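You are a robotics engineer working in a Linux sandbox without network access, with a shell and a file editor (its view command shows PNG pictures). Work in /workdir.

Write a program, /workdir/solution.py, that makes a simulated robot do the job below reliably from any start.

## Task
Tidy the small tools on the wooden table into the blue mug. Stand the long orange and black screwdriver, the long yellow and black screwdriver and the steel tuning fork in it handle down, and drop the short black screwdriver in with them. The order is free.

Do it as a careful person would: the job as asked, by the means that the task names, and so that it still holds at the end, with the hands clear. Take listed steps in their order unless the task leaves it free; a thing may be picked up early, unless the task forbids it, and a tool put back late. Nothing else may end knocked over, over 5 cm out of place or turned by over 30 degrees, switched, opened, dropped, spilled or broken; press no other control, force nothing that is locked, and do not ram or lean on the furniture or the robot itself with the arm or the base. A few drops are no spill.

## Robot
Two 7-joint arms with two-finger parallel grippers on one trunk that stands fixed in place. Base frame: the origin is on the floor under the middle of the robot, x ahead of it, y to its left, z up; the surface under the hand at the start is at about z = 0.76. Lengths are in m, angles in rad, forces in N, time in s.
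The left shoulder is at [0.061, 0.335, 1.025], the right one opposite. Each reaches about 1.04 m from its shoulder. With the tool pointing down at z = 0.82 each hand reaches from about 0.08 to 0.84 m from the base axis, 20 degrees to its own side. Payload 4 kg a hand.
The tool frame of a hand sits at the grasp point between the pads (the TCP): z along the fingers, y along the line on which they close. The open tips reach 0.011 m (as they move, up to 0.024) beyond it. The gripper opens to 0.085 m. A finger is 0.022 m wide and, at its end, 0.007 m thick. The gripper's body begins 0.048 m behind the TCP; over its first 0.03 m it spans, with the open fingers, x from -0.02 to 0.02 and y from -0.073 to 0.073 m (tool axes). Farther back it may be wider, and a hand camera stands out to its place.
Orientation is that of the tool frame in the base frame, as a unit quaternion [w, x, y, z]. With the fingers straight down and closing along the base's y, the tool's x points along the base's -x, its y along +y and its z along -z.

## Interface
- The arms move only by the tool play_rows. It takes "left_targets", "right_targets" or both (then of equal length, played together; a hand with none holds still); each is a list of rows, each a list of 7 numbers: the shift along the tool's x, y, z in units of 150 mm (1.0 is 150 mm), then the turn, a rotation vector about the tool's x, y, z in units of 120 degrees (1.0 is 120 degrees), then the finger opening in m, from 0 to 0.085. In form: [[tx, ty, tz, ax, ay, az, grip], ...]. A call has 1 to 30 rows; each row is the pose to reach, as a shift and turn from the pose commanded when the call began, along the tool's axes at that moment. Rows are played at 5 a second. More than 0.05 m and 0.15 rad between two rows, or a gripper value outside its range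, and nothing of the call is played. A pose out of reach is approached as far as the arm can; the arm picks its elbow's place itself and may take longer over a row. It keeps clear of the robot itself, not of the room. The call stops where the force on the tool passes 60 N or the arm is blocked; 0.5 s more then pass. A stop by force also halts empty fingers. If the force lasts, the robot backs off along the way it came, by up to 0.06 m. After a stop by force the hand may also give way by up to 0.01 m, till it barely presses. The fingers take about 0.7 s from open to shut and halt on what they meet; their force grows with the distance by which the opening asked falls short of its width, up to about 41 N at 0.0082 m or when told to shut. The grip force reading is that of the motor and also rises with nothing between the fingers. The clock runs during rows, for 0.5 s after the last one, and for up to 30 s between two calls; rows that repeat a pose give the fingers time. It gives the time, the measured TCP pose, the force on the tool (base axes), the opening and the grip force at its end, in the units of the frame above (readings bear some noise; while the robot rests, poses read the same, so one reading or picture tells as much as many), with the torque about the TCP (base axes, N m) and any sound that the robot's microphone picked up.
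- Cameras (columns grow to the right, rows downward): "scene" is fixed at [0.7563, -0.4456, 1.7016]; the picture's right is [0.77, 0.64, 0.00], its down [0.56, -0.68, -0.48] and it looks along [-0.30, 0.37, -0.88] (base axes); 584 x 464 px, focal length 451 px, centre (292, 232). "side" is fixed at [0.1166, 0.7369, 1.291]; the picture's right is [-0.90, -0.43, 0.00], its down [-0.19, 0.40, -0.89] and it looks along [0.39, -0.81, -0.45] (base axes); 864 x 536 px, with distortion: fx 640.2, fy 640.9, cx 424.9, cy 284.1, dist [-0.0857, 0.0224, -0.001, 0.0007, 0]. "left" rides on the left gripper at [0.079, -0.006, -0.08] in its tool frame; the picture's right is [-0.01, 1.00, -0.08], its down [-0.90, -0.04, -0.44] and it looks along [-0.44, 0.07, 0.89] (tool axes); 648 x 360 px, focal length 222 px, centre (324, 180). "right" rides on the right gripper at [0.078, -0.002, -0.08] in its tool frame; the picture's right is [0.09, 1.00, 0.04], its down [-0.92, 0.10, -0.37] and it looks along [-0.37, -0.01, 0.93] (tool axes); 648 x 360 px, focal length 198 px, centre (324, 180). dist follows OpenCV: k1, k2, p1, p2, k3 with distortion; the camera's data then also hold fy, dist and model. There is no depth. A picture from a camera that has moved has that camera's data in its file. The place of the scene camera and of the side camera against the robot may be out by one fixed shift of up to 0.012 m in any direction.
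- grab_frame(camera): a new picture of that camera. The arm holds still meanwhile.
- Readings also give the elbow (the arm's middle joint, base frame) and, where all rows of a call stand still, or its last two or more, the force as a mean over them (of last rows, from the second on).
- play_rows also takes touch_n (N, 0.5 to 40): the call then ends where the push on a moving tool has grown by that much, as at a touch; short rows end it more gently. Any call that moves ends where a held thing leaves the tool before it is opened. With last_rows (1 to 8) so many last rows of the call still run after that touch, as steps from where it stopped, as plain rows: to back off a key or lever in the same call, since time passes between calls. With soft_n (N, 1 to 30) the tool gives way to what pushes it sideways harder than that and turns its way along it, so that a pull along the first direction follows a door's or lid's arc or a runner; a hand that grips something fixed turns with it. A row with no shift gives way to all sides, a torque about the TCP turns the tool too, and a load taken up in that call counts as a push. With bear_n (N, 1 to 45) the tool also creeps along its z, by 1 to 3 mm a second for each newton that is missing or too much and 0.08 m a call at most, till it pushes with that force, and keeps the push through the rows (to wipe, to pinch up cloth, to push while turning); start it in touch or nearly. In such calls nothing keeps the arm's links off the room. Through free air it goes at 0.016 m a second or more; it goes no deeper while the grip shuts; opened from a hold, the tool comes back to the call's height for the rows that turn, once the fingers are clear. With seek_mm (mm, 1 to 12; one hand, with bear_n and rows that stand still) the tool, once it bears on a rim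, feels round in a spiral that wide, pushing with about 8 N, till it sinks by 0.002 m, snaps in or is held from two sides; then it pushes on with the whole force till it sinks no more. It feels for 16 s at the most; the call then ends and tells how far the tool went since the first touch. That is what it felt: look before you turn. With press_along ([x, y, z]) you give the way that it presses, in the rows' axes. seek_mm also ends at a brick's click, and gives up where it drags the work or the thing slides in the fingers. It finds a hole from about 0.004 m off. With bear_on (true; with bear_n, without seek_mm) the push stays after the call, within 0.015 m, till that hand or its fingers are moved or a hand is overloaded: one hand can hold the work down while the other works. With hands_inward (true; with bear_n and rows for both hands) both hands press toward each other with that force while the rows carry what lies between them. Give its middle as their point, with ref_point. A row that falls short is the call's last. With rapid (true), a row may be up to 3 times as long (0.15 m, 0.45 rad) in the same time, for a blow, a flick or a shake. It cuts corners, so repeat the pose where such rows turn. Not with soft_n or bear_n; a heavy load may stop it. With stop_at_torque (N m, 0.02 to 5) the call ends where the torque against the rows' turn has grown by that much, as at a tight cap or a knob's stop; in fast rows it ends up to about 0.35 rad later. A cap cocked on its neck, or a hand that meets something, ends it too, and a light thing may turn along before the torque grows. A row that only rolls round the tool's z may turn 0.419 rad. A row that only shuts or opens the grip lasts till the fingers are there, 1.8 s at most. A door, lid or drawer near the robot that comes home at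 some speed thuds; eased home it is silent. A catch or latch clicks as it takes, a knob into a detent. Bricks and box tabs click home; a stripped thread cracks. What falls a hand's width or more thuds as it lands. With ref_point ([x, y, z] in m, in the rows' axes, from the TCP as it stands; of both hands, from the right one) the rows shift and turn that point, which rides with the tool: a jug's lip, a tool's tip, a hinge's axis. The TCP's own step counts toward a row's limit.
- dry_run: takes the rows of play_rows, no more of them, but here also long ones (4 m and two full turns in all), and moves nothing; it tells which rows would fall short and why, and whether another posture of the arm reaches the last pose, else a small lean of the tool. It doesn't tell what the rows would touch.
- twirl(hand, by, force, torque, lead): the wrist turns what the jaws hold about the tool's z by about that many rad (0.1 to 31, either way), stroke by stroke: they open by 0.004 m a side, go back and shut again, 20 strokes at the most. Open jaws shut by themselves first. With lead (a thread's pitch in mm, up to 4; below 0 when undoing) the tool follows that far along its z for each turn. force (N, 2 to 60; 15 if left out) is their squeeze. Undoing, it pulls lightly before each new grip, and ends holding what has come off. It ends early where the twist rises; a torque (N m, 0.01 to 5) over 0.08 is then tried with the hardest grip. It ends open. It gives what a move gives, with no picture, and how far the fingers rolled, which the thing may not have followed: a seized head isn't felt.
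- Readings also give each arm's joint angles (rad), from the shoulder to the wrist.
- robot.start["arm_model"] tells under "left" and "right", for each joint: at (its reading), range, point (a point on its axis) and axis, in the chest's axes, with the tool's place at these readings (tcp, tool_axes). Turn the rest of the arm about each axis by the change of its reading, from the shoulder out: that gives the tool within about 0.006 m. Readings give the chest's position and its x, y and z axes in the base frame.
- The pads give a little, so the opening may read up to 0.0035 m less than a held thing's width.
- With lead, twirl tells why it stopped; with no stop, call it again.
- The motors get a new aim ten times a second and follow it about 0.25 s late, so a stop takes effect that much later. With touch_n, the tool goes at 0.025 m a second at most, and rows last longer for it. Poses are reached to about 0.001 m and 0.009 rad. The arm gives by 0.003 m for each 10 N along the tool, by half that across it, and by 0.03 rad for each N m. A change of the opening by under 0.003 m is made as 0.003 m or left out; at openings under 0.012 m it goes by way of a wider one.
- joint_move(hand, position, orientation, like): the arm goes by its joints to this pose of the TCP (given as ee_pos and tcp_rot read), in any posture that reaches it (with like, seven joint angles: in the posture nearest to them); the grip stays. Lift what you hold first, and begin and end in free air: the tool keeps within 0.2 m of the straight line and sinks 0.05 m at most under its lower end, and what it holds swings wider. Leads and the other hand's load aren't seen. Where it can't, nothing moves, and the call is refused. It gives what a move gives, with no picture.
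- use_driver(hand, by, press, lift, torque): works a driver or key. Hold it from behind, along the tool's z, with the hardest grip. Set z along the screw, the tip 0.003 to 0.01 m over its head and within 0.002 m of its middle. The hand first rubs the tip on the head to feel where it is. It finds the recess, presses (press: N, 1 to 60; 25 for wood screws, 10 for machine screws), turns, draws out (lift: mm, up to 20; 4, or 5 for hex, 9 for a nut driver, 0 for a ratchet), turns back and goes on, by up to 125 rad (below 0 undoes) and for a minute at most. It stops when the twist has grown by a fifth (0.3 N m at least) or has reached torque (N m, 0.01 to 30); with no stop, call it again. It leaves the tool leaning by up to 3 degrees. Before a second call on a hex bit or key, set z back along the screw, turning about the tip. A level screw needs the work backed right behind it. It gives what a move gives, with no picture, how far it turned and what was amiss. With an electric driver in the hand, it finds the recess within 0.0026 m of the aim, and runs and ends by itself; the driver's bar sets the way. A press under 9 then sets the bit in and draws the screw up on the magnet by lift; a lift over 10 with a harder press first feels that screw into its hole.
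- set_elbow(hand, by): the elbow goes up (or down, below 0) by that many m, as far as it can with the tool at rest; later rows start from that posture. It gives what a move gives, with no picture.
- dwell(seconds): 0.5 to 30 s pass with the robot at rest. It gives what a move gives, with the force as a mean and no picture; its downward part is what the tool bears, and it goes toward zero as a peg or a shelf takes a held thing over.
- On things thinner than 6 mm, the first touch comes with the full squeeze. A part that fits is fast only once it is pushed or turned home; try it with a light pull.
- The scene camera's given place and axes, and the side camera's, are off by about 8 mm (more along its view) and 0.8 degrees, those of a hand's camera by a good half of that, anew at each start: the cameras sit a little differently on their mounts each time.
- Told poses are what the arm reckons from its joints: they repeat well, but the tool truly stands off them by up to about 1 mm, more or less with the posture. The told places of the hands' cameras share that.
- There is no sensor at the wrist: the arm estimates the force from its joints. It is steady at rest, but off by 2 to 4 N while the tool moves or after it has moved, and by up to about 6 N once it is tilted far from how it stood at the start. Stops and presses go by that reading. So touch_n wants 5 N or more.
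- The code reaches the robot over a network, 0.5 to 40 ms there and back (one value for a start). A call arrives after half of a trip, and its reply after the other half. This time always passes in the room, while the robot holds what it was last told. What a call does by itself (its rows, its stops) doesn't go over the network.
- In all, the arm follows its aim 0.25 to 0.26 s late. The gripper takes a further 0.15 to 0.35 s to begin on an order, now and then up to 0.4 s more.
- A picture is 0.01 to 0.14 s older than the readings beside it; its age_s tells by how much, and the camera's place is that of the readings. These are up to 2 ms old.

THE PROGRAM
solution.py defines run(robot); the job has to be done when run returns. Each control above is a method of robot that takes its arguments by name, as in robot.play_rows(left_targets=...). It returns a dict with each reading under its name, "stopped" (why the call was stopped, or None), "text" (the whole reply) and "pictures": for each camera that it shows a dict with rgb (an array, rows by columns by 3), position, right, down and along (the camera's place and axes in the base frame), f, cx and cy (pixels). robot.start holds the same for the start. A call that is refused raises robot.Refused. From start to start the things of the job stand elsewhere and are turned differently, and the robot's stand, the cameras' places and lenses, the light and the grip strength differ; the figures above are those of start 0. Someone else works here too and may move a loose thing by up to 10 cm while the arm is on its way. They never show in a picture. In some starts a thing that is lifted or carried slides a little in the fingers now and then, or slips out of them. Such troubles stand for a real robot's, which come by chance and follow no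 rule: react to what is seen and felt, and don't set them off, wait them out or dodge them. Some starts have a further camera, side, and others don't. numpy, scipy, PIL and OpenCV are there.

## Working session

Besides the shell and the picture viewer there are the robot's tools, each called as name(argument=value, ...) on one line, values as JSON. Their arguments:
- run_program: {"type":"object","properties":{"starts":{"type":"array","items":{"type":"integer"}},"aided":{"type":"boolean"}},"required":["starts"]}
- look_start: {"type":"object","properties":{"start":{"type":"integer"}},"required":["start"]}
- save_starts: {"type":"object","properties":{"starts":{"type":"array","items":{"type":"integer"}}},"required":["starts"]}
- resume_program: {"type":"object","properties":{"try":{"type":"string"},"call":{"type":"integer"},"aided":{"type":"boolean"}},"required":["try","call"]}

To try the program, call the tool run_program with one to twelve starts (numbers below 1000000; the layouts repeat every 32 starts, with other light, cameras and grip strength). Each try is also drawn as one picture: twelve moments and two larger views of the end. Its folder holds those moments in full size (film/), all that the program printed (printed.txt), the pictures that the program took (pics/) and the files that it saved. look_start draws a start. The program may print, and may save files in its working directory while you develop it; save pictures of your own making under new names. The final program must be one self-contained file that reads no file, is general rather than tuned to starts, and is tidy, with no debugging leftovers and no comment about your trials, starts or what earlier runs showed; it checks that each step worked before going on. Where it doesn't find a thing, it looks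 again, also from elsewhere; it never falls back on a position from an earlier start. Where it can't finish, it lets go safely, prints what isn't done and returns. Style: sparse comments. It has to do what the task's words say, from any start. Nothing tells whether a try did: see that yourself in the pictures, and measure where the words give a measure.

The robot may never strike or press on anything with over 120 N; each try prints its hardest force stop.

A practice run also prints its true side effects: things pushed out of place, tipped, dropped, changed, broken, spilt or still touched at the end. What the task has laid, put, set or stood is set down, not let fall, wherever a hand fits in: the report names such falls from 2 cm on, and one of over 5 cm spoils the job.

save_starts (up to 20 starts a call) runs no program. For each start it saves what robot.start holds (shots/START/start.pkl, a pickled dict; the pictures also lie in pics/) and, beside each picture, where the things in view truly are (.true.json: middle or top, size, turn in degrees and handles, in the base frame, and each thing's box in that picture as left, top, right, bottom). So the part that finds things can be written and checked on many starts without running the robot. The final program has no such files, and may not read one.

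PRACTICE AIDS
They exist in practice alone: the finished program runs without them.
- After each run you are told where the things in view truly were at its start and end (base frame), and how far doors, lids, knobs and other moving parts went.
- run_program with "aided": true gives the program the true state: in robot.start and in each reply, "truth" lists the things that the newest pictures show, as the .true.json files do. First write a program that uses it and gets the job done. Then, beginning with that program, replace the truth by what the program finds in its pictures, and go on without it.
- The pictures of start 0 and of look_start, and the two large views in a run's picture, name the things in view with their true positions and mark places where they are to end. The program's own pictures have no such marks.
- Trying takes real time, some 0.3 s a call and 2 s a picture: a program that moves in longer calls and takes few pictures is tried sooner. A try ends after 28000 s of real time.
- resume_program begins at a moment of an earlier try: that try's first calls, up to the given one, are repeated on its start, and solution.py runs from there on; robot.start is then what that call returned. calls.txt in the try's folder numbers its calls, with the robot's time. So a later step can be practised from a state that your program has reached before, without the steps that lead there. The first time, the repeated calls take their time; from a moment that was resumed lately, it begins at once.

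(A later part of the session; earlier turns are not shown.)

```bash
cd /workdir && ls && wc -l src/*.py dev/*.py && cat src/00_head.py src/10_arm.py src/20_view.py
```

```text
dev
pics
runs
shots
solution.py
src
start0
   90 src/00_head.py
  111 src/10_arm.py
  168 src/20_view.py
  168 src/30_shapes.py
  154 src/40_room.py
  204 src/50_body.py
  168 src/60_plan.py
  179 src/70_job.py
    1 dev/am.py
   52 dev/ba_test.py
   54 dev/base.py
   18 dev/base2.py
   46 dev/base3.py
    5 dev/build.py
   73 dev/hooks.py
   51 dev/kin.py
  170 dev/lib.py
   51 dev/load.py
   15 dev/mont.py
   17 dev/ortho.py
   10 dev/survey.py
   24 dev/t_find.py
   19 dev/t_plan.py
 1848 total
"""Stands two long screwdrivers and a tuning fork in the blue mug and adds the short screwdriver."""
import itertools
from collections import namedtuple

import cv2
import numpy as np
from scipy import ndimage
from scipy.spatial.distance import cdist
from scipy.spatial.transform import Rotation

HANDS = ("left", "right")
OTHER = {"left": "right", "right": "left"}
SIDE = {"left": 1, "right": -1}
X, Y, Z = np.eye(3)
OPEN = 0.085
RNG = np.random.default_rng(0)
norm = np.linalg.norm
rad = np.radians


class Setback(Exception):
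    """A step did not work."""


def unit(v):
    return v / (norm(v, axis=-1, keepdims=True) + 1e-12)


def dot(a, b):
    return (a * b).sum(-1)


def wrap(angle):
    return (angle + np.pi) % (2 * np.pi) - np.pi


def heading(angle):
    return np.stack([np.cos(angle), np.sin(angle), np.zeros_like(angle)], -1)


def bearing(v):
    return np.arctan2(v[..., 1], v[..., 0])


def level(v):
    return v * [1, 1, 0]


def rot(vector):
    return Rotation.from_rotvec(vector).as_matrix()


def rotvec(matrix):
    return Rotation.from_matrix(matrix).as_rotvec()


def frame(z, x):
    """Axes with the given z, and x as near to the given x as can be."""
    z = unit(z)
    x = unit(x - z * dot(x, z)[..., None])
    return np.stack([x, np.cross(z, x), z], -1)


class Pose(namedtuple("Pose", "p R")):
    def __matmul__(self, other):
        return Pose(self.p + self.R @ other.p, self.R @ other.R)

    def __call__(self, points):
        return self.p + points @ self.R.T

    def inverse(self):
        return Pose(-self.R.T @ self.p, self.R.T)

    def shifted(self, by):
        return Pose(self.p + by, self.R)

    def turned(self, by, about):
        return Pose(about + rot(by) @ (self.p - about), rot(by) @ self.R)

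    def steps_to(self, other, shift, turn):
        way, swing = other.p - self.p, rotvec(self.R.T @ other.R)
        n = max(1, int(np.ceil(max(norm(way) / shift, norm(swing) / turn))))
        return [Pose(self.p + way * k / n, self.R @ rot(swing * k / n)) for k in range(1, n + 1)]

    @property
    def z(self):
        return self.R[:, 2]


STILL = Pose(np.zeros(3), np.eye(3))
# ---------------------------------------------------------------- the robot's shape


def fingertip(gap):
    """How far the fingertips reach beyond the TCP at this opening."""
    return np.sqrt(0.057 ** 2 - (gap / 2 - 0.0055) ** 2) - 0.033


def hand_balls(gap):
    """The hand as balls (x, y, z, radius) in the tool frame; the first PAD_BALLS are the pads."""
    tip, half = fingertip(gap), gap / 2
    pad = [(x, half + 0.0035, tip - 0.004, 0.004) for x in (-0.007, 0, 0.007)]
    pad += [(x, half + r - 0.001, tip - back, r) for x in (-0.005, 0.005)
            for back, r in ((0.011, 0.006), (0.02, 0.007), (0.03, 0.008))]
    knuckle = 0.05 + 0.15 * gap
    links = [(x, y, z, r) for x in (-0.007, 0.007) for y, z, r in (
        (half + 0.014, tip - 0.045, 0.011), (half + 0.02, tip - 0.058, 0.013),
        ((half + 0.024 + knuckle) / 2, tip / 2 - 0.065, 0.014), (knuckle, -0.073, 0.014),
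        (half / 2 + 0.01, tip / 2 - 0.064, 0.015), (0.034, -0.088, 0.018))]
    both = [(x, s * y, z, r) for part in (pad, links) for s in (1, -1) for x, y, z, r in part]
    body = [(0, 0, -0.1, 0.038), (0, 0, -0.135, 0.042), (0, 0, -0.175, 0.048), (0, 0, -0.22, 0.048),
            (0, 0, -0.265, 0.052), (0, 0, -0.31, 0.062), (0.05, 0, -0.12, 0.016), (0.08, 0, -0.099, 0.026)]
    body += [(-0.036, y, z, 0.024) for y in (-0.012, 0.012) for z in (-0.095, -0.12)]
    body += [(x, y, -0.088, 0.02) for x in (-0.016, 0.016) for y in (-0.012, 0.012)]
    body += [(0.064, y, -0.158, 0.023) for y in (-0.029, 0, 0.029)]
    return np.array(both + body)


PAD_BALLS = 18


def turns(axis, angles):
    cross = np.cross(np.eye(3), axis)
    a = np.asarray(angles, float)[..., None, None]
    return np.eye(3) + np.sin(a) * cross + (1 - np.cos(a)) * (cross @ cross)


class Arm:
    """Kinematics for many postures at once."""

    def __init__(self, model, chest):
        self.low, self.high = np.array(model["range"]).T
        self.axes = unit(np.array(model["axis"]) @ chest.R.T)
        self.points = chest(np.array(model["point"]))
        self.tool = chest @ Pose(np.array(model["tcp"]), rot(rotvec(np.array(model["tool_axes"]).T)))
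        p, R, self.points, self.axes = (a[0] for a in self.forward(-np.array([model["at"]])))
        self.tool = Pose(p, R)
        self.shoulder = np.append(self.points[0, :2], self.points[1, 2])
        self.upper, self.fore, self.reach = np.diff([*self.points[1::2, 2], p[2]])

    def forward(self, q):
        R, t = np.eye(3), np.zeros((len(q), 3))
        points, axes = np.empty((2, len(q), 7, 3))
        for j in range(7):
            points[:, j], axes[:, j] = R @ self.points[j] + t, R @ self.axes[j]
            R = R @ turns(self.axes[j], q[:, j])
            t = points[:, j] - R @ self.points[j]
        return R @ self.tool.p + t, R @ self.tool.R, points, axes

    def pose(self, q):
        p, R = self.forward(q[None])[:2]
        return Pose(p[0], R[0])

    def slack(self, q):
        return np.minimum(q - self.low, self.high - q)

    def within_reach(self, pose):
        return 0.26 < norm(pose.p - self.reach * pose.z - self.shoulder) < self.upper + self.fore - 0.001

    def postures(self, pose):
        """Postures that reach the pose, with the elbow all round the line from shoulder to wrist."""
        span = pose.p - self.reach * pose.z - self.shoulder
        along = (self.upper ** 2 - self.fore ** 2 + span @ span) / (2 * norm(span))
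        swing, first, last = np.array(list(itertools.product(rad(range(-100, 101, 20)), (1, -1), (1, -1)))).T
        elbow = (along * Z + np.sqrt(self.upper ** 2 - along ** 2) * heading(swing)) @ frame(span, Z).T
        R, q = np.eye(3), []
        for link, sign in ((elbow, first), (span - elbow, 1), (pose.z, last)):
            d = (unit(link)[..., None, :] @ R)[:, 0]
            q += [np.arctan2(sign * d[:, 1], sign * d[:, 0]), sign * np.arccos(np.clip(d[:, 2], -1, 1))]
            R = R @ turns(Z, q[-2]) @ turns(Y, q[-1])
        q.append(wrap(bearing(pose.R[:, 0] @ R) - bearing(self.tool.R[:, 0])))
        q = np.transpose(q) * np.sign(self.axes.sum(1))
        q, fine = self.follow(q, pose)
        return q[fine]

    def follow(self, q, pose):
        """The nearest postures that reach the pose, and which of them got there."""
        for _ in range(4):
            p, R, points, axes = self.forward(q)
            miss = np.hstack([pose.p - p, 0.3 * rotvec(pose.R @ R.transpose(0, 2, 1))])
            J = np.concatenate([np.cross(axes, p[:, None] - points), 0.3 * axes], 2)
            step = J @ np.linalg.solve(J.transpose(0, 2, 1) @ J + 1e-4 * np.eye(6), miss[..., None])
            q = q + np.clip(step[..., 0], -0.2, 0.2)
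        return q, (norm(miss, axis=1) < 0.001) & (self.slack(q).min(1) > 0.1)

    def strain(self, q):
        """How awkward each posture is: near a joint's end, or with a low elbow."""
        elbow = self.forward(q)[2][:, 3]
        return 8 * (np.maximum(0, 0.5 - self.slack(q)) ** 2).sum(1) + 3 * np.maximum(0, 1.25 - elbow[:, 2])

    def balls(self, q, hand):
        """Centres and radii of the hand's balls, followed by the ARM_BALLS of the arm."""
        p, R, points, _ = self.forward(q)
        elbow, wrist = points[:, 3, None], (p - self.reach * R[:, :, 2])[:, None]
        fore = elbow + (wrist - elbow) * np.linspace(0.8, 0, 5)[:, None]
        upper = elbow + (self.shoulder - elbow) * np.linspace(0.17, 1, 6)[:, None]
        centres = np.concatenate([p[:, None] + hand[:, :3] @ R.transpose(0, 2, 1), fore, upper], 1)
        return centres, np.r_[hand[:, 3], [0.055] * 4, 0.07, [0.06] * 5, 0.07]


ARM_BALLS = 11
# ---------------------------------------------------------------- pictures

WOOD, BLACK, STEEL, ORANGE, YELLOW, BLUE, PLAIN = range(7)


def blur(image, sigma):
    return cv2.GaussianBlur(image.astype(np.float32), (0, 0), sigma)


def ramp(value, zero, one):
    return np.clip((value - zero) / (one - zero), 0, 1)


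def sample(image, uv):
    flat = uv.reshape(-1, 2)
    grid = np.zeros((len(flat) // 1024 + 1, 1024, 2), np.float32)
    grid.reshape(-1, 2)[:len(flat)] = flat
    values = cv2.remap(image, grid, None, cv2.INTER_LINEAR).reshape(-1, *image.shape[2:])
    return values[:len(flat)].reshape(uv.shape[:-1] + image.shape[2:])


class View:
    """One picture with its camera; clear is 0 where the robot is in the way."""

    def __init__(self, camera, picture, robot_balls, offset):
        self.camera, self.robot_balls = camera, robot_balls
        self.rgb = np.ascontiguousarray(picture["rgb"], np.uint8)
        self.f = np.array([picture["f"], picture.get("fy") or picture["f"]], np.float32)
        self.middle = np.array([picture["cx"], picture["cy"]], np.float32) - 0.5
        if picture.get("dist") is not None:
            lens = np.vstack([np.c_[np.diag(self.f), self.middle], Z])
            self.rgb = cv2.undistort(self.rgb, lens, np.array(picture["dist"], float))
        axes = np.column_stack([picture[key] for key in ("right", "down", "along")])
        self.told = Pose(np.array(picture["position"], float), rot(rotvec(axes)))
        smooth = blur(self.rgb, 0.5)
        self.log = np.log(smooth + 10)
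        gy, gx = np.gradient(smooth, axis=(0, 1)) / (blur(self.rgb, 3) + 25)
        size = np.sqrt(dot(gx, gx) + dot(gy, gy)) + 1e-6
        fine = np.dstack([dot(gx, gx) - dot(gy, gy), 2 * dot(gx, gy)]) / (size * (size + 0.3))[..., None]
        self.edges = (1.6 * blur(fine, 2.5), np.float32(fine))
        self.correct(offset)

    def correct(self, offset):
        self.pose = self.told @ offset
        rays, hidden = self.rays(2), False
        for *centre, radius in self.robot_balls:
            centre, radius = np.float32(centre - self.pose.p), radius * 1.05 + 0.001
            if norm(centre) > radius + 0.02:
                hidden = hidden | (rays @ centre > np.sqrt(centre @ centre - radius ** 2))
        self.clear = cv2.resize(np.float32(~hidden), self.rgb.shape[1::-1])
        self.clear[[0, 1, -2, -1]] = self.clear[:, [0, 1, -2, -1]] = 0

    def sight(self, uv):
        flat = (uv - self.middle) / self.f
        return unit(np.concatenate([flat, np.ones_like(flat[..., :1])], -1))

    def rays(self, step):
        v, u = np.mgrid[:self.rgb.shape[0]:step, :self.rgb.shape[1]:step] + (step - 1) / 2
        return np.float32(self.sight(np.dstack([u, v])) @ self.pose.R.T)

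    def project(self, points):
        local = np.float32((points.reshape(-1, 3) - self.pose.p) @ self.pose.R)
        uv = local[:, :2] * (self.f / np.maximum(local[:, 2:], 1e-3)) + self.middle
        return uv.reshape(*points.shape[:-1], 2)

    def at(self, image, points):
        return sample(image, self.project(points))

    def wood_samples(self):
        points = plane((0.4, 0.75), (-0.25, 0.3), 0.76, 0.01)
        colours = self.at(self.log, points)[self.at(self.clear, points) > 0.99]
        return colours[(colours[:, 0] > colours[:, 2] + 0.25) & (colours[:, 0] > 3.9)]

    def sort_colours(self, wood):
        """Rates each pixel from 0 to 1 for each kind of surface, against this camera's colour of the wood."""
        shade = (np.exp(self.log[..., 1:2]) - 10) / (np.exp(wood[1]) - 10)
        red, _, blue = cv2.split(blur(self.log - np.log(shade * (np.exp(wood) - 10) + 10), 0.5))
        light = self.log.max(2) - wood[0]
        bare = ramp(np.hypot(1.4 * red, blue), 0.2, 0.12) * ramp(light, -0.95, -0.65)
        weight = bare[..., None] + 1e-3
        around = cv2.blur(bare[..., None] * self.log + 1e-3 * wood, (25, 25)) / cv2.blur(weight, (25, 25))[..., None]
        odd = self.log - around
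        blues = ramp(blue - red, 0.65, 0.95)
        steel = np.maximum(ramp(odd[..., 2] - odd[..., 0], 0.1, 0.3), ramp(abs(odd[..., 0]), 0.15, 0.45))
        black = ramp(light - np.clip(blue - red, -0.5, 0.25), -0.75, -1.25) * (1 - blues)
        orange = ramp(red, 0.12, 0.28) * ramp(light, -1.4, -0.9)
        yellow = ramp(blue, -0.2, -0.4) * ramp(red, 0.2, 0.08) * ramp(light, -1.0, -0.5)
        self.kinds = np.float32(np.dstack([bare, black, steel, orange, yellow, blues, 1 - steel]))
        self.kinds *= self.clear[..., None]


def skew_lines(a, da, b, db):
    """The gap between two lines of sight, and how far along each they pass."""
    across = np.cross(da, db)
    size = norm(across, axis=-1) + 1e-9
    return (dot(b - a, across) / size, dot(np.cross(b - a, db), across) / size ** 2,
            dot(np.cross(b - a, da), across) / size ** 2)


def shared_features(views):
    """Rows of (view, view, sight, sight, tolerance) for the spots that two pictures share."""
    sift = cv2.SIFT_create(1500, 3, 0.015, 10, 1.6, enable_precise_upscale=True)
    found, rows = [], [np.empty((0, 9))]
    for index, view in enumerate(views):
        grey = np.uint8(255 * (cv2.cvtColor(view.rgb, cv2.COLOR_RGB2GRAY) / 255) ** 0.7)
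        spots, marks = sift.detectAndCompute(grey, np.uint8(blur(view.clear, 2) > 0.99))
        if len(spots) > 10:
            slop = (0.2 + 0.04 * np.array([spot.size for spot in spots])) / view.f[0]
            found.append((index, view.told, view.sight(np.array([spot.pt for spot in spots])),
                          np.sqrt(marks / marks.sum(1, keepdims=True)), slop))
    for (i, a, sight_a, marks_a, slop_a), (j, b, sight_b, marks_b, slop_b) in itertools.combinations(found, 2):
        if norm(a.p - b.p) < 0.05:
            continue
        likeness = marks_a @ marks_b.T
        mate = likeness.argmax(1)
        second, best = np.partition(likeness, -2, 1)[:, -2:].T
        gap, far_a, far_b = skew_lines(a.p, sight_a @ a.R.T, b.p, sight_b[mate] @ b.R.T)
        good = ((likeness.argmax(0)[mate] == np.arange(len(mate))) & (1 - best < 0.75 * (1 - second))
                & (abs(gap) < 0.012 + 0.015 * (far_a + far_b))
                & (np.minimum(far_a, far_b) > 0.16) & (np.maximum(far_a, far_b) < 2.5))
        tolerance = np.hypot(far_a * slop_a, far_b * slop_b[mate])
        rows.append(np.c_[np.tile([i, j], (len(mate), 1)), sight_a, sight_b[mate], tolerance][good])
    return np.vstack(rows)


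def calibrate(views):
    """How each camera truly sits against its told place, from the spots that the pictures share."""
    cameras = sorted({view.camera for view in views})
    owner = [cameras.index(view.camera) for view in views]
    spread = np.array([np.repeat((0.004, 0.008) if camera in HANDS else (0.012, 0.015), 3) for camera in cameras])
    places, axes = (np.array(part) for part in zip(*(view.told for view in views)))
    rows = shared_features(views)
    i, j = rows[:, :2].T.astype(int)

    def misses(x):
        offset = (x.reshape(-1, 6) * spread)[owner]
        p, R = places + dot(axes, offset[:, None, :3]), axes @ rot(offset[:, 3:])
        return skew_lines(p[i], dot(R[i], rows[:, None, 2:5]), p[j], dot(R[j], rows[:, None, 5:8]))[0] / rows[:, 8]

    x = np.zeros(spread.size)
    for width in (8, 4, 2, 1.5, 1.5, 1.5, 1.5, 1.5):
        miss = misses(x)
        J = np.array([(misses(x + 1e-3 * e) - miss) / 1e-3 for e in np.eye(len(x))])
        weighted = J / (1 + (miss / width) ** 2) ** 1.5
        x -= np.linalg.solve(weighted @ J.T + np.eye(len(x)), weighted @ miss + x)
    return {camera: Pose(o[:3], rot(o[3:])) for camera, o in zip(cameras, x.reshape(-1, 6) * spread)}


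def plane(x, y, z, step):
    """A grid of points over the ranges x and y."""
    gx, gy = np.meshgrid(np.arange(*x, step), np.arange(*y, step), indexing="ij")
    return np.dstack([gx, gy, np.full_like(gx, z)])


def table_height(views):
    """The height at which the wood's grain agrees best among the pictures."""
    heights, agreement = np.arange(0.735, 0.786, 0.001), []
    layers = []
    for view in views:
        grey = view.log[..., :2].mean(2)
        grain = np.clip(blur(grey, 0.6) - blur(grey, 3), -0.05, 0.05)
        layers.append(grain * ramp(blur(view.kinds[..., WOOD], 3), 0.9, 1))
    for z in heights:
        points = plane((0.25, 0.85), (-0.4, 0.4), z, 0.004)
        grains = np.array([view.at(layer, points) for view, layer in zip(views, layers)])
        agreement.append((grains.sum(0) ** 2).sum() - (grains ** 2).sum())
    weight = ramp(np.array(agreement), 0.9 * max(agreement), max(agreement))
    return float(heights @ weight / weight.sum())
```

```bash
cd /workdir && cat src/30_shapes.py src/40_room.py
```

```text
# ---------------------------------------------------------------- the things


class Shape:
    """A thing in its own frame: the origin at its butt, z along it; lying on the table, x is up.

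    rods: (from, to, y, radius from, radius to, kind); ends: (middle, y, radius, signed depth);
    rings: (place, radius, half the visible arc in degrees); rest, droop: how its axis lies on a table.
    """

    def __init__(self, name, rods, ends, rings, rest=0.0, droop=0.0):
        self.name, self.ends, self.rings, self.rest, self.droop = name, ends, rings, rest, droop
        self.length = max(rod[1] for rod in rods)
        stations = []
        for part, (start, stop, y, first, last, kind) in enumerate(rods):
            count = int(np.ceil((stop - start) / 0.007))
            stations += [(0, y, start + (stop - start) * t, first + (last - first) * t, kind, part)
                         for t in (np.arange(count) + 0.5) / count]
        stations = np.array(stations)
        self.balls, (self.kinds, self.parts) = stations[:, :4], stations[:, 4:].T.astype(int)

    def outline(self, eye):
        """Points and normals of the edges seen from the eye, and the spots of the surface that face it."""
        facing = unit(level(eye))
        across = np.cross(Z, facing)
        middles, radii = self.balls[:, :3], self.balls[:, 3:]
        points = [middles + radii * across, middles - radii * across]
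        normals = [np.tile(across, (2 * len(radii), 1))]
        for place, y, radius, depth in self.ends:
            onward = np.sign(depth) * unit(np.cross(eye - place * Z, across))
            ways = heading(rad(np.linspace(-55, 55, 8 if radius > 0.005 else 3)))[:, :2] @ [onward, across]
            points.append([0, y, place] + ways * [radius, radius, abs(depth)])
            normals.append(unit(ways / [radius, radius, abs(depth)]))
        for place, radius, arc in self.rings:
            ways = heading(rad(np.linspace(-arc, arc, 2 + int(radius * arc * 7))))[:, :2] @ [facing, across]
            points.append(place * Z + radius * ways)
            normals.append(unit(np.cross(np.cross(Z, ways), eye - points[-1])))
        return np.vstack(points), np.vstack(normals), middles + radii * facing

    def placed(self, pose):
        return np.c_[pose(self.balls[:, :3]), self.balls[:, 3]]

    def middle(self, pose):
        return pose(Z * self.length / 2)

    def lying(self, middle, way, table):
        way = unit(level(way))
        butt = level(middle - way * self.length / 2) + Z * (table + self.rest)
        return Pose(butt, frame(way - Z * self.droop, Z))


def long_driver(name, colour, length):
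    rods = [(0.008, 0.017, 0, 0.0158, 0.0168, colour), (0.017, 0.055, 0, 0.0167, 0.0162, BLACK),
            (0.055, 0.08, 0, 0.0162, 0.013, BLACK), (0.08, 0.1, 0, 0.0133, 0.014, colour),
            (0.106, length, 0, 0.0028, 0.0028, STEEL)]
    ends = [(0.012, 0, 0.0165, -0.012), (0.097, 0, 0.014, 0.008), (length - 0.004, 0, 0.003, 0.004)]
    return Shape(name, rods, ends, [(0.017, 0.0165, 55), (0.08, 0.013, 55)], 0.0172, 0.054)


MUG_RADIUS, MUG_BORE, MUG_HEIGHT, MUG_FLOOR = 0.039, 0.0345, 0.095, 0.006
MUG = Shape("mug", [(0.006, 0.091, 0, MUG_RADIUS - 0.0025, MUG_RADIUS - 0.0005, BLUE)], [],
            [(0.002, MUG_RADIUS - 0.003, 70), (MUG_HEIGHT - 0.0005, MUG_RADIUS - 0.0005, 176)])
ORANGE_DRIVER = long_driver("orange screwdriver", ORANGE, 0.205)
YELLOW_DRIVER = long_driver("yellow screwdriver", YELLOW, 0.215)
STUBBY = Shape("short screwdriver",
               [(0.007, 0.028, 0, 0.0175, 0.017, BLACK), (0.028, 0.049, 0, 0.0163, 0.0122, BLACK),
                (0.053, 0.094, 0, 0.0028, 0.0028, STEEL)],
               [(0.009, 0, 0.018, -0.009), (0.048, 0, 0.0135, 0.004), (0.09, 0, 0.003, 0.004)], [], 0.0183, 0.105)
FORK = Shape("tuning fork",
             [(0, 0.04, 0, 0.003, 0.003, STEEL)] + [(0.04, 0.122, y, 0.0032, 0.0032, STEEL) for y in (-0.007, 0.007)],
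             [(0.001, 0, 0.003, -0.001)] + [(s, y, 0.003, depth) for y in (-0.007, 0.007)
                                            for s, depth in ((0.041, -0.001), (0.121, 0.001))], [], 0.003)
LONG = (ORANGE_DRIVER, YELLOW_DRIVER)
TOOLS = (*LONG, STUBBY, FORK)

Fit = namedtuple("Fit", "pose quality seen")


def behind_mug(eye, points, mug):
    """Whether the mug's wall stands between the eye and each point."""
    start, way = points - mug, eye - points
    a, b = dot(level(way), way), dot(level(start), way)
    room = b * b - a * (dot(level(start), start) - MUG_RADIUS ** 2)
    t = (-b + np.sqrt(np.maximum(room, 0)) * np.array([[-1], [1]])) / a
    return (room > 0) & ((t > 0) & (t < 1) & (start[:, 2] + t * way[:, 2] < MUG_HEIGHT + 0.003)).any(0)


def likeness(shape, views, pose, shifts, spins, fine, mug=None):
    """How well the pictures show the shape at each small move from the pose, and how much of it they see."""
    total, seen = np.zeros(len(shifts)), 0.0
    for view in views:
        points, normals, spots = shape.outline(pose.inverse()(view.pose.p))
        local, n = np.vstack([points, spots]), len(points)
        weight = view.at(view.clear, pose(local)) / len(local)
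        weight *= min(1.0, view.f[0] / norm(view.pose.p - shape.middle(pose)) / 1000) ** 2
        if mug is not None:
            weight *= ~behind_mug(view.pose.p, pose(local), mug)
        if not weight.any():
            continue
        angle = 2 * bearing(view.project(pose(points + 1e-3 * normals)) - view.project(pose(points)))
        uv = view.project(pose(local @ spins.transpose(0, 2, 1) + shifts[:, None]))
        total += 2 * dot(sample(view.edges[fine], uv[:, :n]), heading(angle)[:, :2]) @ weight[:n]
        total += sample(view.kinds, uv[:, n:])[:, np.arange(len(spots)), shape.kinds] @ weight[n:]
        seen += weight.sum()
    return total / (seen + 1e-6), seen


def fit(shape, views, guess, spread, pivot=None, mug=None, penalty=None, crowd=150):
    """The pose near the guess that the pictures show; spread: three shifts and three turns in its own axes."""
    pivot = Z * (shape.length / 2 if pivot is None else pivot)

    def moves(x):
        spins = rot(x[:, 3:] * spread[3:])
        return x[:, :3] * spread[:3] + pivot - spins @ pivot, spins

    best, root = np.zeros((1, 6)), np.eye(6)
    for turn in range(13):
        x = np.vstack([best, best.mean(0) + RNG.normal(size=(crowd * (3 if turn < 2 else 1), 6)) @ root.T])
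        shifts, spins = moves(x)
        pose = guess @ Pose(shifts[0], spins[0])
        quality, seen = likeness(shape, views, pose, (shifts - shifts[0]) @ spins[0], spins[0].T @ spins, turn > 3, mug)
        score = quality - 0.003 * dot(x, x)
        if penalty:
            score -= penalty(guess(shifts), guess.R @ spins)
        order = np.argsort(-score)[:crowd // 7]
        best = x[order]
        root = np.linalg.cholesky(0.25 * root @ root.T + 0.9 * np.cov(best.T))
    return Fit(guess @ Pose(shifts[order[0]], spins[order[0]]), quality[order[0]], seen)


def best_of(fits):
    return max(fits, key=lambda found: found.quality)


def fit_lying(shape, views, guess, mug):
    spread = [0.0004, 0.005, 0.005, 0.012 / shape.length, 0.003, 0]
    first = fit(shape, views, guess, spread, mug=mug)
    # A tool's shadow looks much like the tool, so try to both sides as well.
    tip = first.pose(Z * shape.length)
    sides = [first.pose.turned(Z * sign * 0.02 / shape.length, tip) for sign in (1, -1)]
    return best_of([first] + [fit(shape, views, side, spread, mug=mug) for side in sides if first.quality < 0.7])


def fit_mug(views, place):
    return fit(MUG, views, STILL.shifted(place), [0.004, 0.004, 0.0004, 0, 0, 0])


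def consensus(views, points, mug=None):
    """The mean rating of the points over the pictures that see them, and the weight of those."""
    flat = points.reshape(-1, 3)
    total, weights = 0, 1e-3
    for view in views:
        offset = view.pose.p - flat
        weight = np.minimum(1, (view.f[0] / 1000) ** 2 * abs(offset[:, 2]) / norm(offset, axis=1) ** 3)
        if mug is not None:
            weight *= ~behind_mug(view.pose.p, flat, mug)
        uv = view.project(flat)
        total, weights = total + weight[:, None] * sample(view.kinds, uv), weights + weight * sample(view.clear, uv)
    return np.float32(total / weights[:, None]).reshape(*points.shape[:-1], -1), weights.reshape(points.shape[:-1])


def peaks(scores, places, count, apart):
    """The indices of the best few scores at distinct places."""
    scores = scores.copy()
    while count and scores.size and scores.max() > 0:
        best, count = scores.argmax(), count - 1
        yield best
        scores[(norm(places - places[best], axis=1) < apart) | (scores < 0.35 * scores[best])] = 0
# ---------------------------------------------------------------- the table and what is on it

AREA = ((0.08, 1.14), (-0.62, 0.62))


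class Table:
    """The table top; its frame's x points from the robot to the wall."""

    def __init__(self, views):
        self.z = table_height(views)
        grid = plane((0.05, 1.25), (-0.8, 1.0), self.z, 0.005)
        kinds, seen = consensus(views, grid)
        patches, _ = ndimage.label(ndimage.binary_opening((kinds[..., WOOD] > 0.6) & (seen > 0.1), iterations=3))
        if not patches.any():
            raise Setback("the table was not found")
        top = patches == np.bincount(patches[patches > 0]).argmax()
        rise = np.gradient(kinds[..., WOOD], axis=0) * (ndimage.binary_dilation(top, iterations=8) & (seen > 0.1))
        options = []
        for yaw in rad(np.arange(-25, 25, 0.25)):
            depth = grid @ heading(yaw)
            profile, marks = np.histogram(depth, 700, (0, 1.4), weights=rise)
            profile = ndimage.gaussian_filter1d(profile, 2)
            front, back = (profile * (abs(marks[1:] - edge) < 0.05) for edge in np.percentile(depth[top], [0.5, 99.5]))
            options.append((front.max() - back.min(), yaw, marks[front.argmax()], marks[back.argmin()]))
        _, yaw, near, far = max(options)
        self.axes = turns(Z, yaw)[:, :2]
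        right, left = np.percentile(grid[top] @ self.axes[:, 1], [0.3, 99.7])
        self.low, self.high = np.array([near, right]), np.array([far, left + 0.3])

    def inside(self, points):
        """How far the points lie within the table's edges."""
        flat = points @ self.axes
        return np.minimum(flat - self.low, self.high - flat).min(-1)


def find_mug(views, table):
    feet = plane(*AREA, table.z, 0.005).reshape(-1, 3)
    feet = feet[table.inside(feet) > 0]
    contrast, seen = 0, 0.5
    for view in views:
        facing = unit(level(view.pose.p - feet))
        across = np.cross(Z, facing)
        wall = [feet + MUG_RADIUS * (np.cos(a) * facing + np.sin(a) * across) + Z * z
                for a in (-0.8, 0, 0.8) for z in (0.015, 0.08)]
        beside = [feet + 0.05 * (Z + across), feet + 0.05 * (Z - across), feet + Z * MUG_HEIGHT, feet + 0.05 * facing]
        uv = view.project(np.array(wall + beside))
        blue, weight = sample(view.kinds[..., BLUE], uv), sample(view.clear, uv).min(0)
        contrast, seen = contrast + weight * (blue[:6].mean(0) - blue[6:].mean(0)), seen + weight
    fits = [fit_mug(views, feet[i]) for i in peaks(contrast / seen - 0.25, feet, 3, 0.015)]
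    return max(fits, key=lambda found: found.quality * min(1, found.seen / 0.3), default=None)


def handle_balls(mug, way):
    bow = np.array([(0.048, 0.078), (0.063, 0.072), (0.072, 0.058), (0.07, 0.041), (0.061, 0.028), (0.047, 0.021)])
    return np.c_[mug + bow @ [way, Z], np.full(len(bow), 0.01)]


def find_handle(views, mug):
    ways = heading(rad(np.arange(0, 360, 4)))
    kinds = consensus(views, np.array([handle_balls(mug, way)[:, :3] for way in ways]))[0]
    rating = (kinds[..., BLUE] - 0.5 * kinds[..., WOOD]).mean(1)
    return ways[ndimage.gaussian_filter1d(rating, 1, mode="wrap").argmax()]


def find_tool(shape, views, table, mug, allowed):
    """Searches the table top for a lying tool; allowed(points) tells where it may be."""
    step = 0.002
    grid = plane(*AREA, table.z, step)
    on_table, near = table.inside(grid) > 0.003, table.inside(grid) > -0.25 * shape.length
    layers = {}
    for thick in set(shape.balls[:, 3] > 0.01):
        place = shape.balls[(shape.balls[:, 3] > 0.01) == thick, 2].mean()
        layers[thick] = np.zeros((*on_table.shape, PLAIN + 1), np.float32)
        layers[thick][near] = consensus(views, grid[near] + Z * (shape.rest - shape.droop * place), mug)[0]
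        layers[thick][~on_table, BLACK:STEEL + 1] *= 0.25
    main, ground = layers[shape is not FORK], PLAIN if shape is FORK else WOOD
    around = np.where(table.inside(grid) > 0.012, layers[False][..., ground], 0.5)
    seeds = grid[::2, ::2][((main[..., shape.kinds[0]] > 0.3) & (blur(around, 8) > 0.2))[::2, ::2]]
    seeds = seeds[allowed(seeds)]
    groups = [(shape.balls[shape.parts == part, 1:3], layers[ball[3] > 0.01][..., kind])
              for part, (ball, kind) in dict(zip(shape.parts, zip(shape.balls, shape.kinds))).items()]
    rim = abs(shape.balls[:, 1]) + 1.2 * shape.balls[:, 3] + 0.009
    groups += [(np.c_[sign * rim, shape.balls[:, 2]][::2], around) for sign in (1, -1)]
    groups += [(np.array([[0, -0.012], [0, shape.length + 0.012]]), around)]
    lead, ways = groups[0][0][:, 1].mean(), heading(rad(np.arange(0, 360, 3)))
    scores = np.ones((len(seeds), len(ways)))
    for spots, rating in groups:
        offsets = (spots[:, 1:] - lead) * ways[:, None] + spots[:, :1] * np.cross(Z, ways)[:, None]
        uv = np.float32((seeds - grid[0, 0])[:, None, None, 1::-1] / step) + np.float32(offsets[..., 1::-1] / step)
        scores *= 0.1 + 0.9 * sample(blur(rating, 0.7), uv).mean(2)
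    middles = (seeds[:, None] + ways * (shape.length / 2 - lead)).reshape(-1, 3)
    ways, scores = np.tile(ways, (len(seeds), 1)), scores.ravel() * (table.inside(middles) > 0.004)
    fits = [(fit_lying(shape, views, shape.lying(middles[i], ways[i], table.z), mug), scores[i])
            for i in peaks(scores, np.c_[middles, 0.03 * ways], 4, 0.02)]
    return max(fits, key=lambda pair: pair[0].quality * pair[1] ** 0.1, default=[None])[0]


def ball_gaps(points, balls):
    """The distance from each point to the nearest of the balls."""
    flat = points.reshape(-1, 3)
    return (cdist(flat, balls[:, :3]) - balls[:, 3]).min(1, initial=1.0).reshape(points.shape[:-1])


class Clutter:
    """What else stands on the table: the space over it through which no picture shows bare wood."""

    STEP, HEIGHT, SLAB = 0.01, 0.17, 0.02

    def __init__(self, views, table, mug, known):
        base = plane((0.05, 1.2), (-0.75, 0.9), table.z + self.STEP / 2, self.STEP)
        kinds, raised = (consensus(views, base + Z * z, mug)[0] for z in (0, 0.055))
        covered = (kinds[..., WOOD] < 0.35) & (table.inside(base) > 0.012) & (ball_gaps(base, known) > 0.012)
        covered = ndimage.binary_closing(covered & (norm(level(base - mug), axis=2) > 0.075))
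        lumps, count = ndimage.label(ndimage.binary_opening(covered, np.ones((3, 3))))
        self.flat, self.tall, self.block = np.zeros((3, *lumps.shape), bool)
        for lump in (lumps == label for label in range(1, count + 1)):
            area = lump.sum() * self.STEP ** 2
            corner = lump & (base @ table.axes[:, 0] > table.high[0] - 0.26) & (base[..., 1] > 0.1)
            if corner.sum() * self.STEP ** 2 > 0.012:
                # Little is seen behind and beyond a box at the wall, so that counts as taken.
                self.block |= ndimage.binary_erosion(corner, iterations=4).cumsum(0).cumsum(1) > 0
                self.tall |= ndimage.binary_dilation(self.block, iterations=8)
            elif 0.015 < area < 0.06 and kinds[lump, BLACK].mean() > 0.7:
                self.flat |= lump
                continue
            if area > 0.01 or kinds[lump, YELLOW].mean() > 0.15:
                brass = ndimage.binary_dilation(lump, iterations=14) & (raised[..., ORANGE:YELLOW + 1].sum(2) > 0.4)
                self.tall |= ndimage.binary_dilation(lump | brass & (raised[..., WOOD] < 0.2), iterations=4)
        self.table, self.cells = table, base[:, :, None] + Z * np.arange(0, self.HEIGHT, self.STEP)[:, None]
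        self.wood, self.seen = np.zeros((2, *self.cells[self.tall].shape[:2]))
        self.wood[norm(level(self.cells[self.tall] - mug), axis=2) < 0.06] = 9
        self.wood[ball_gaps(self.cells[self.tall], known) < 0.012] = 9
        self.carve(views)

    def carve(self, views):
        cells = self.cells[self.tall]
        for view in views:
            uv, eye = view.project(cells), view.pose.p
            landing = eye + (cells - eye) * (eye[2] - self.table.z) / np.maximum(eye[2] - cells[..., 2:], 1e-3)
            bare = sample(cv2.erode(blur(view.kinds[..., WOOD], 1), None), uv) ** 2
            self.wood += bare * (self.table.inside(landing) > 0)
            self.seen += sample(view.clear, uv) * (self.table.inside(landing) > 0)
        solid = np.zeros((*self.tall.shape, 45), bool)
        solid[self.tall, :cells.shape[1]] = self.wood < np.clip(0.2 * self.seen, 0.5, 1.1)
        solid[self.block, :cells.shape[1]] = True
        solid[self.flat, :round(self.SLAB / self.STEP)] = True
        lumps, _ = ndimage.label(solid)
        solid &= np.isin(lumps, lumps[..., :2]) & (np.bincount(lumps.ravel()) > 30)[lumps]
        solid[0, 0, 0] = True
        self.room = ndimage.distance_transform_edt(~solid, self.STEP)

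    def gaps(self, points):
        index = np.moveaxis((points - self.cells[0, 0, 0]) / self.STEP, -1, 0)
        return ndimage.map_coordinates(self.room, index, order=1, mode="nearest") - 0.7 * self.STEP
```

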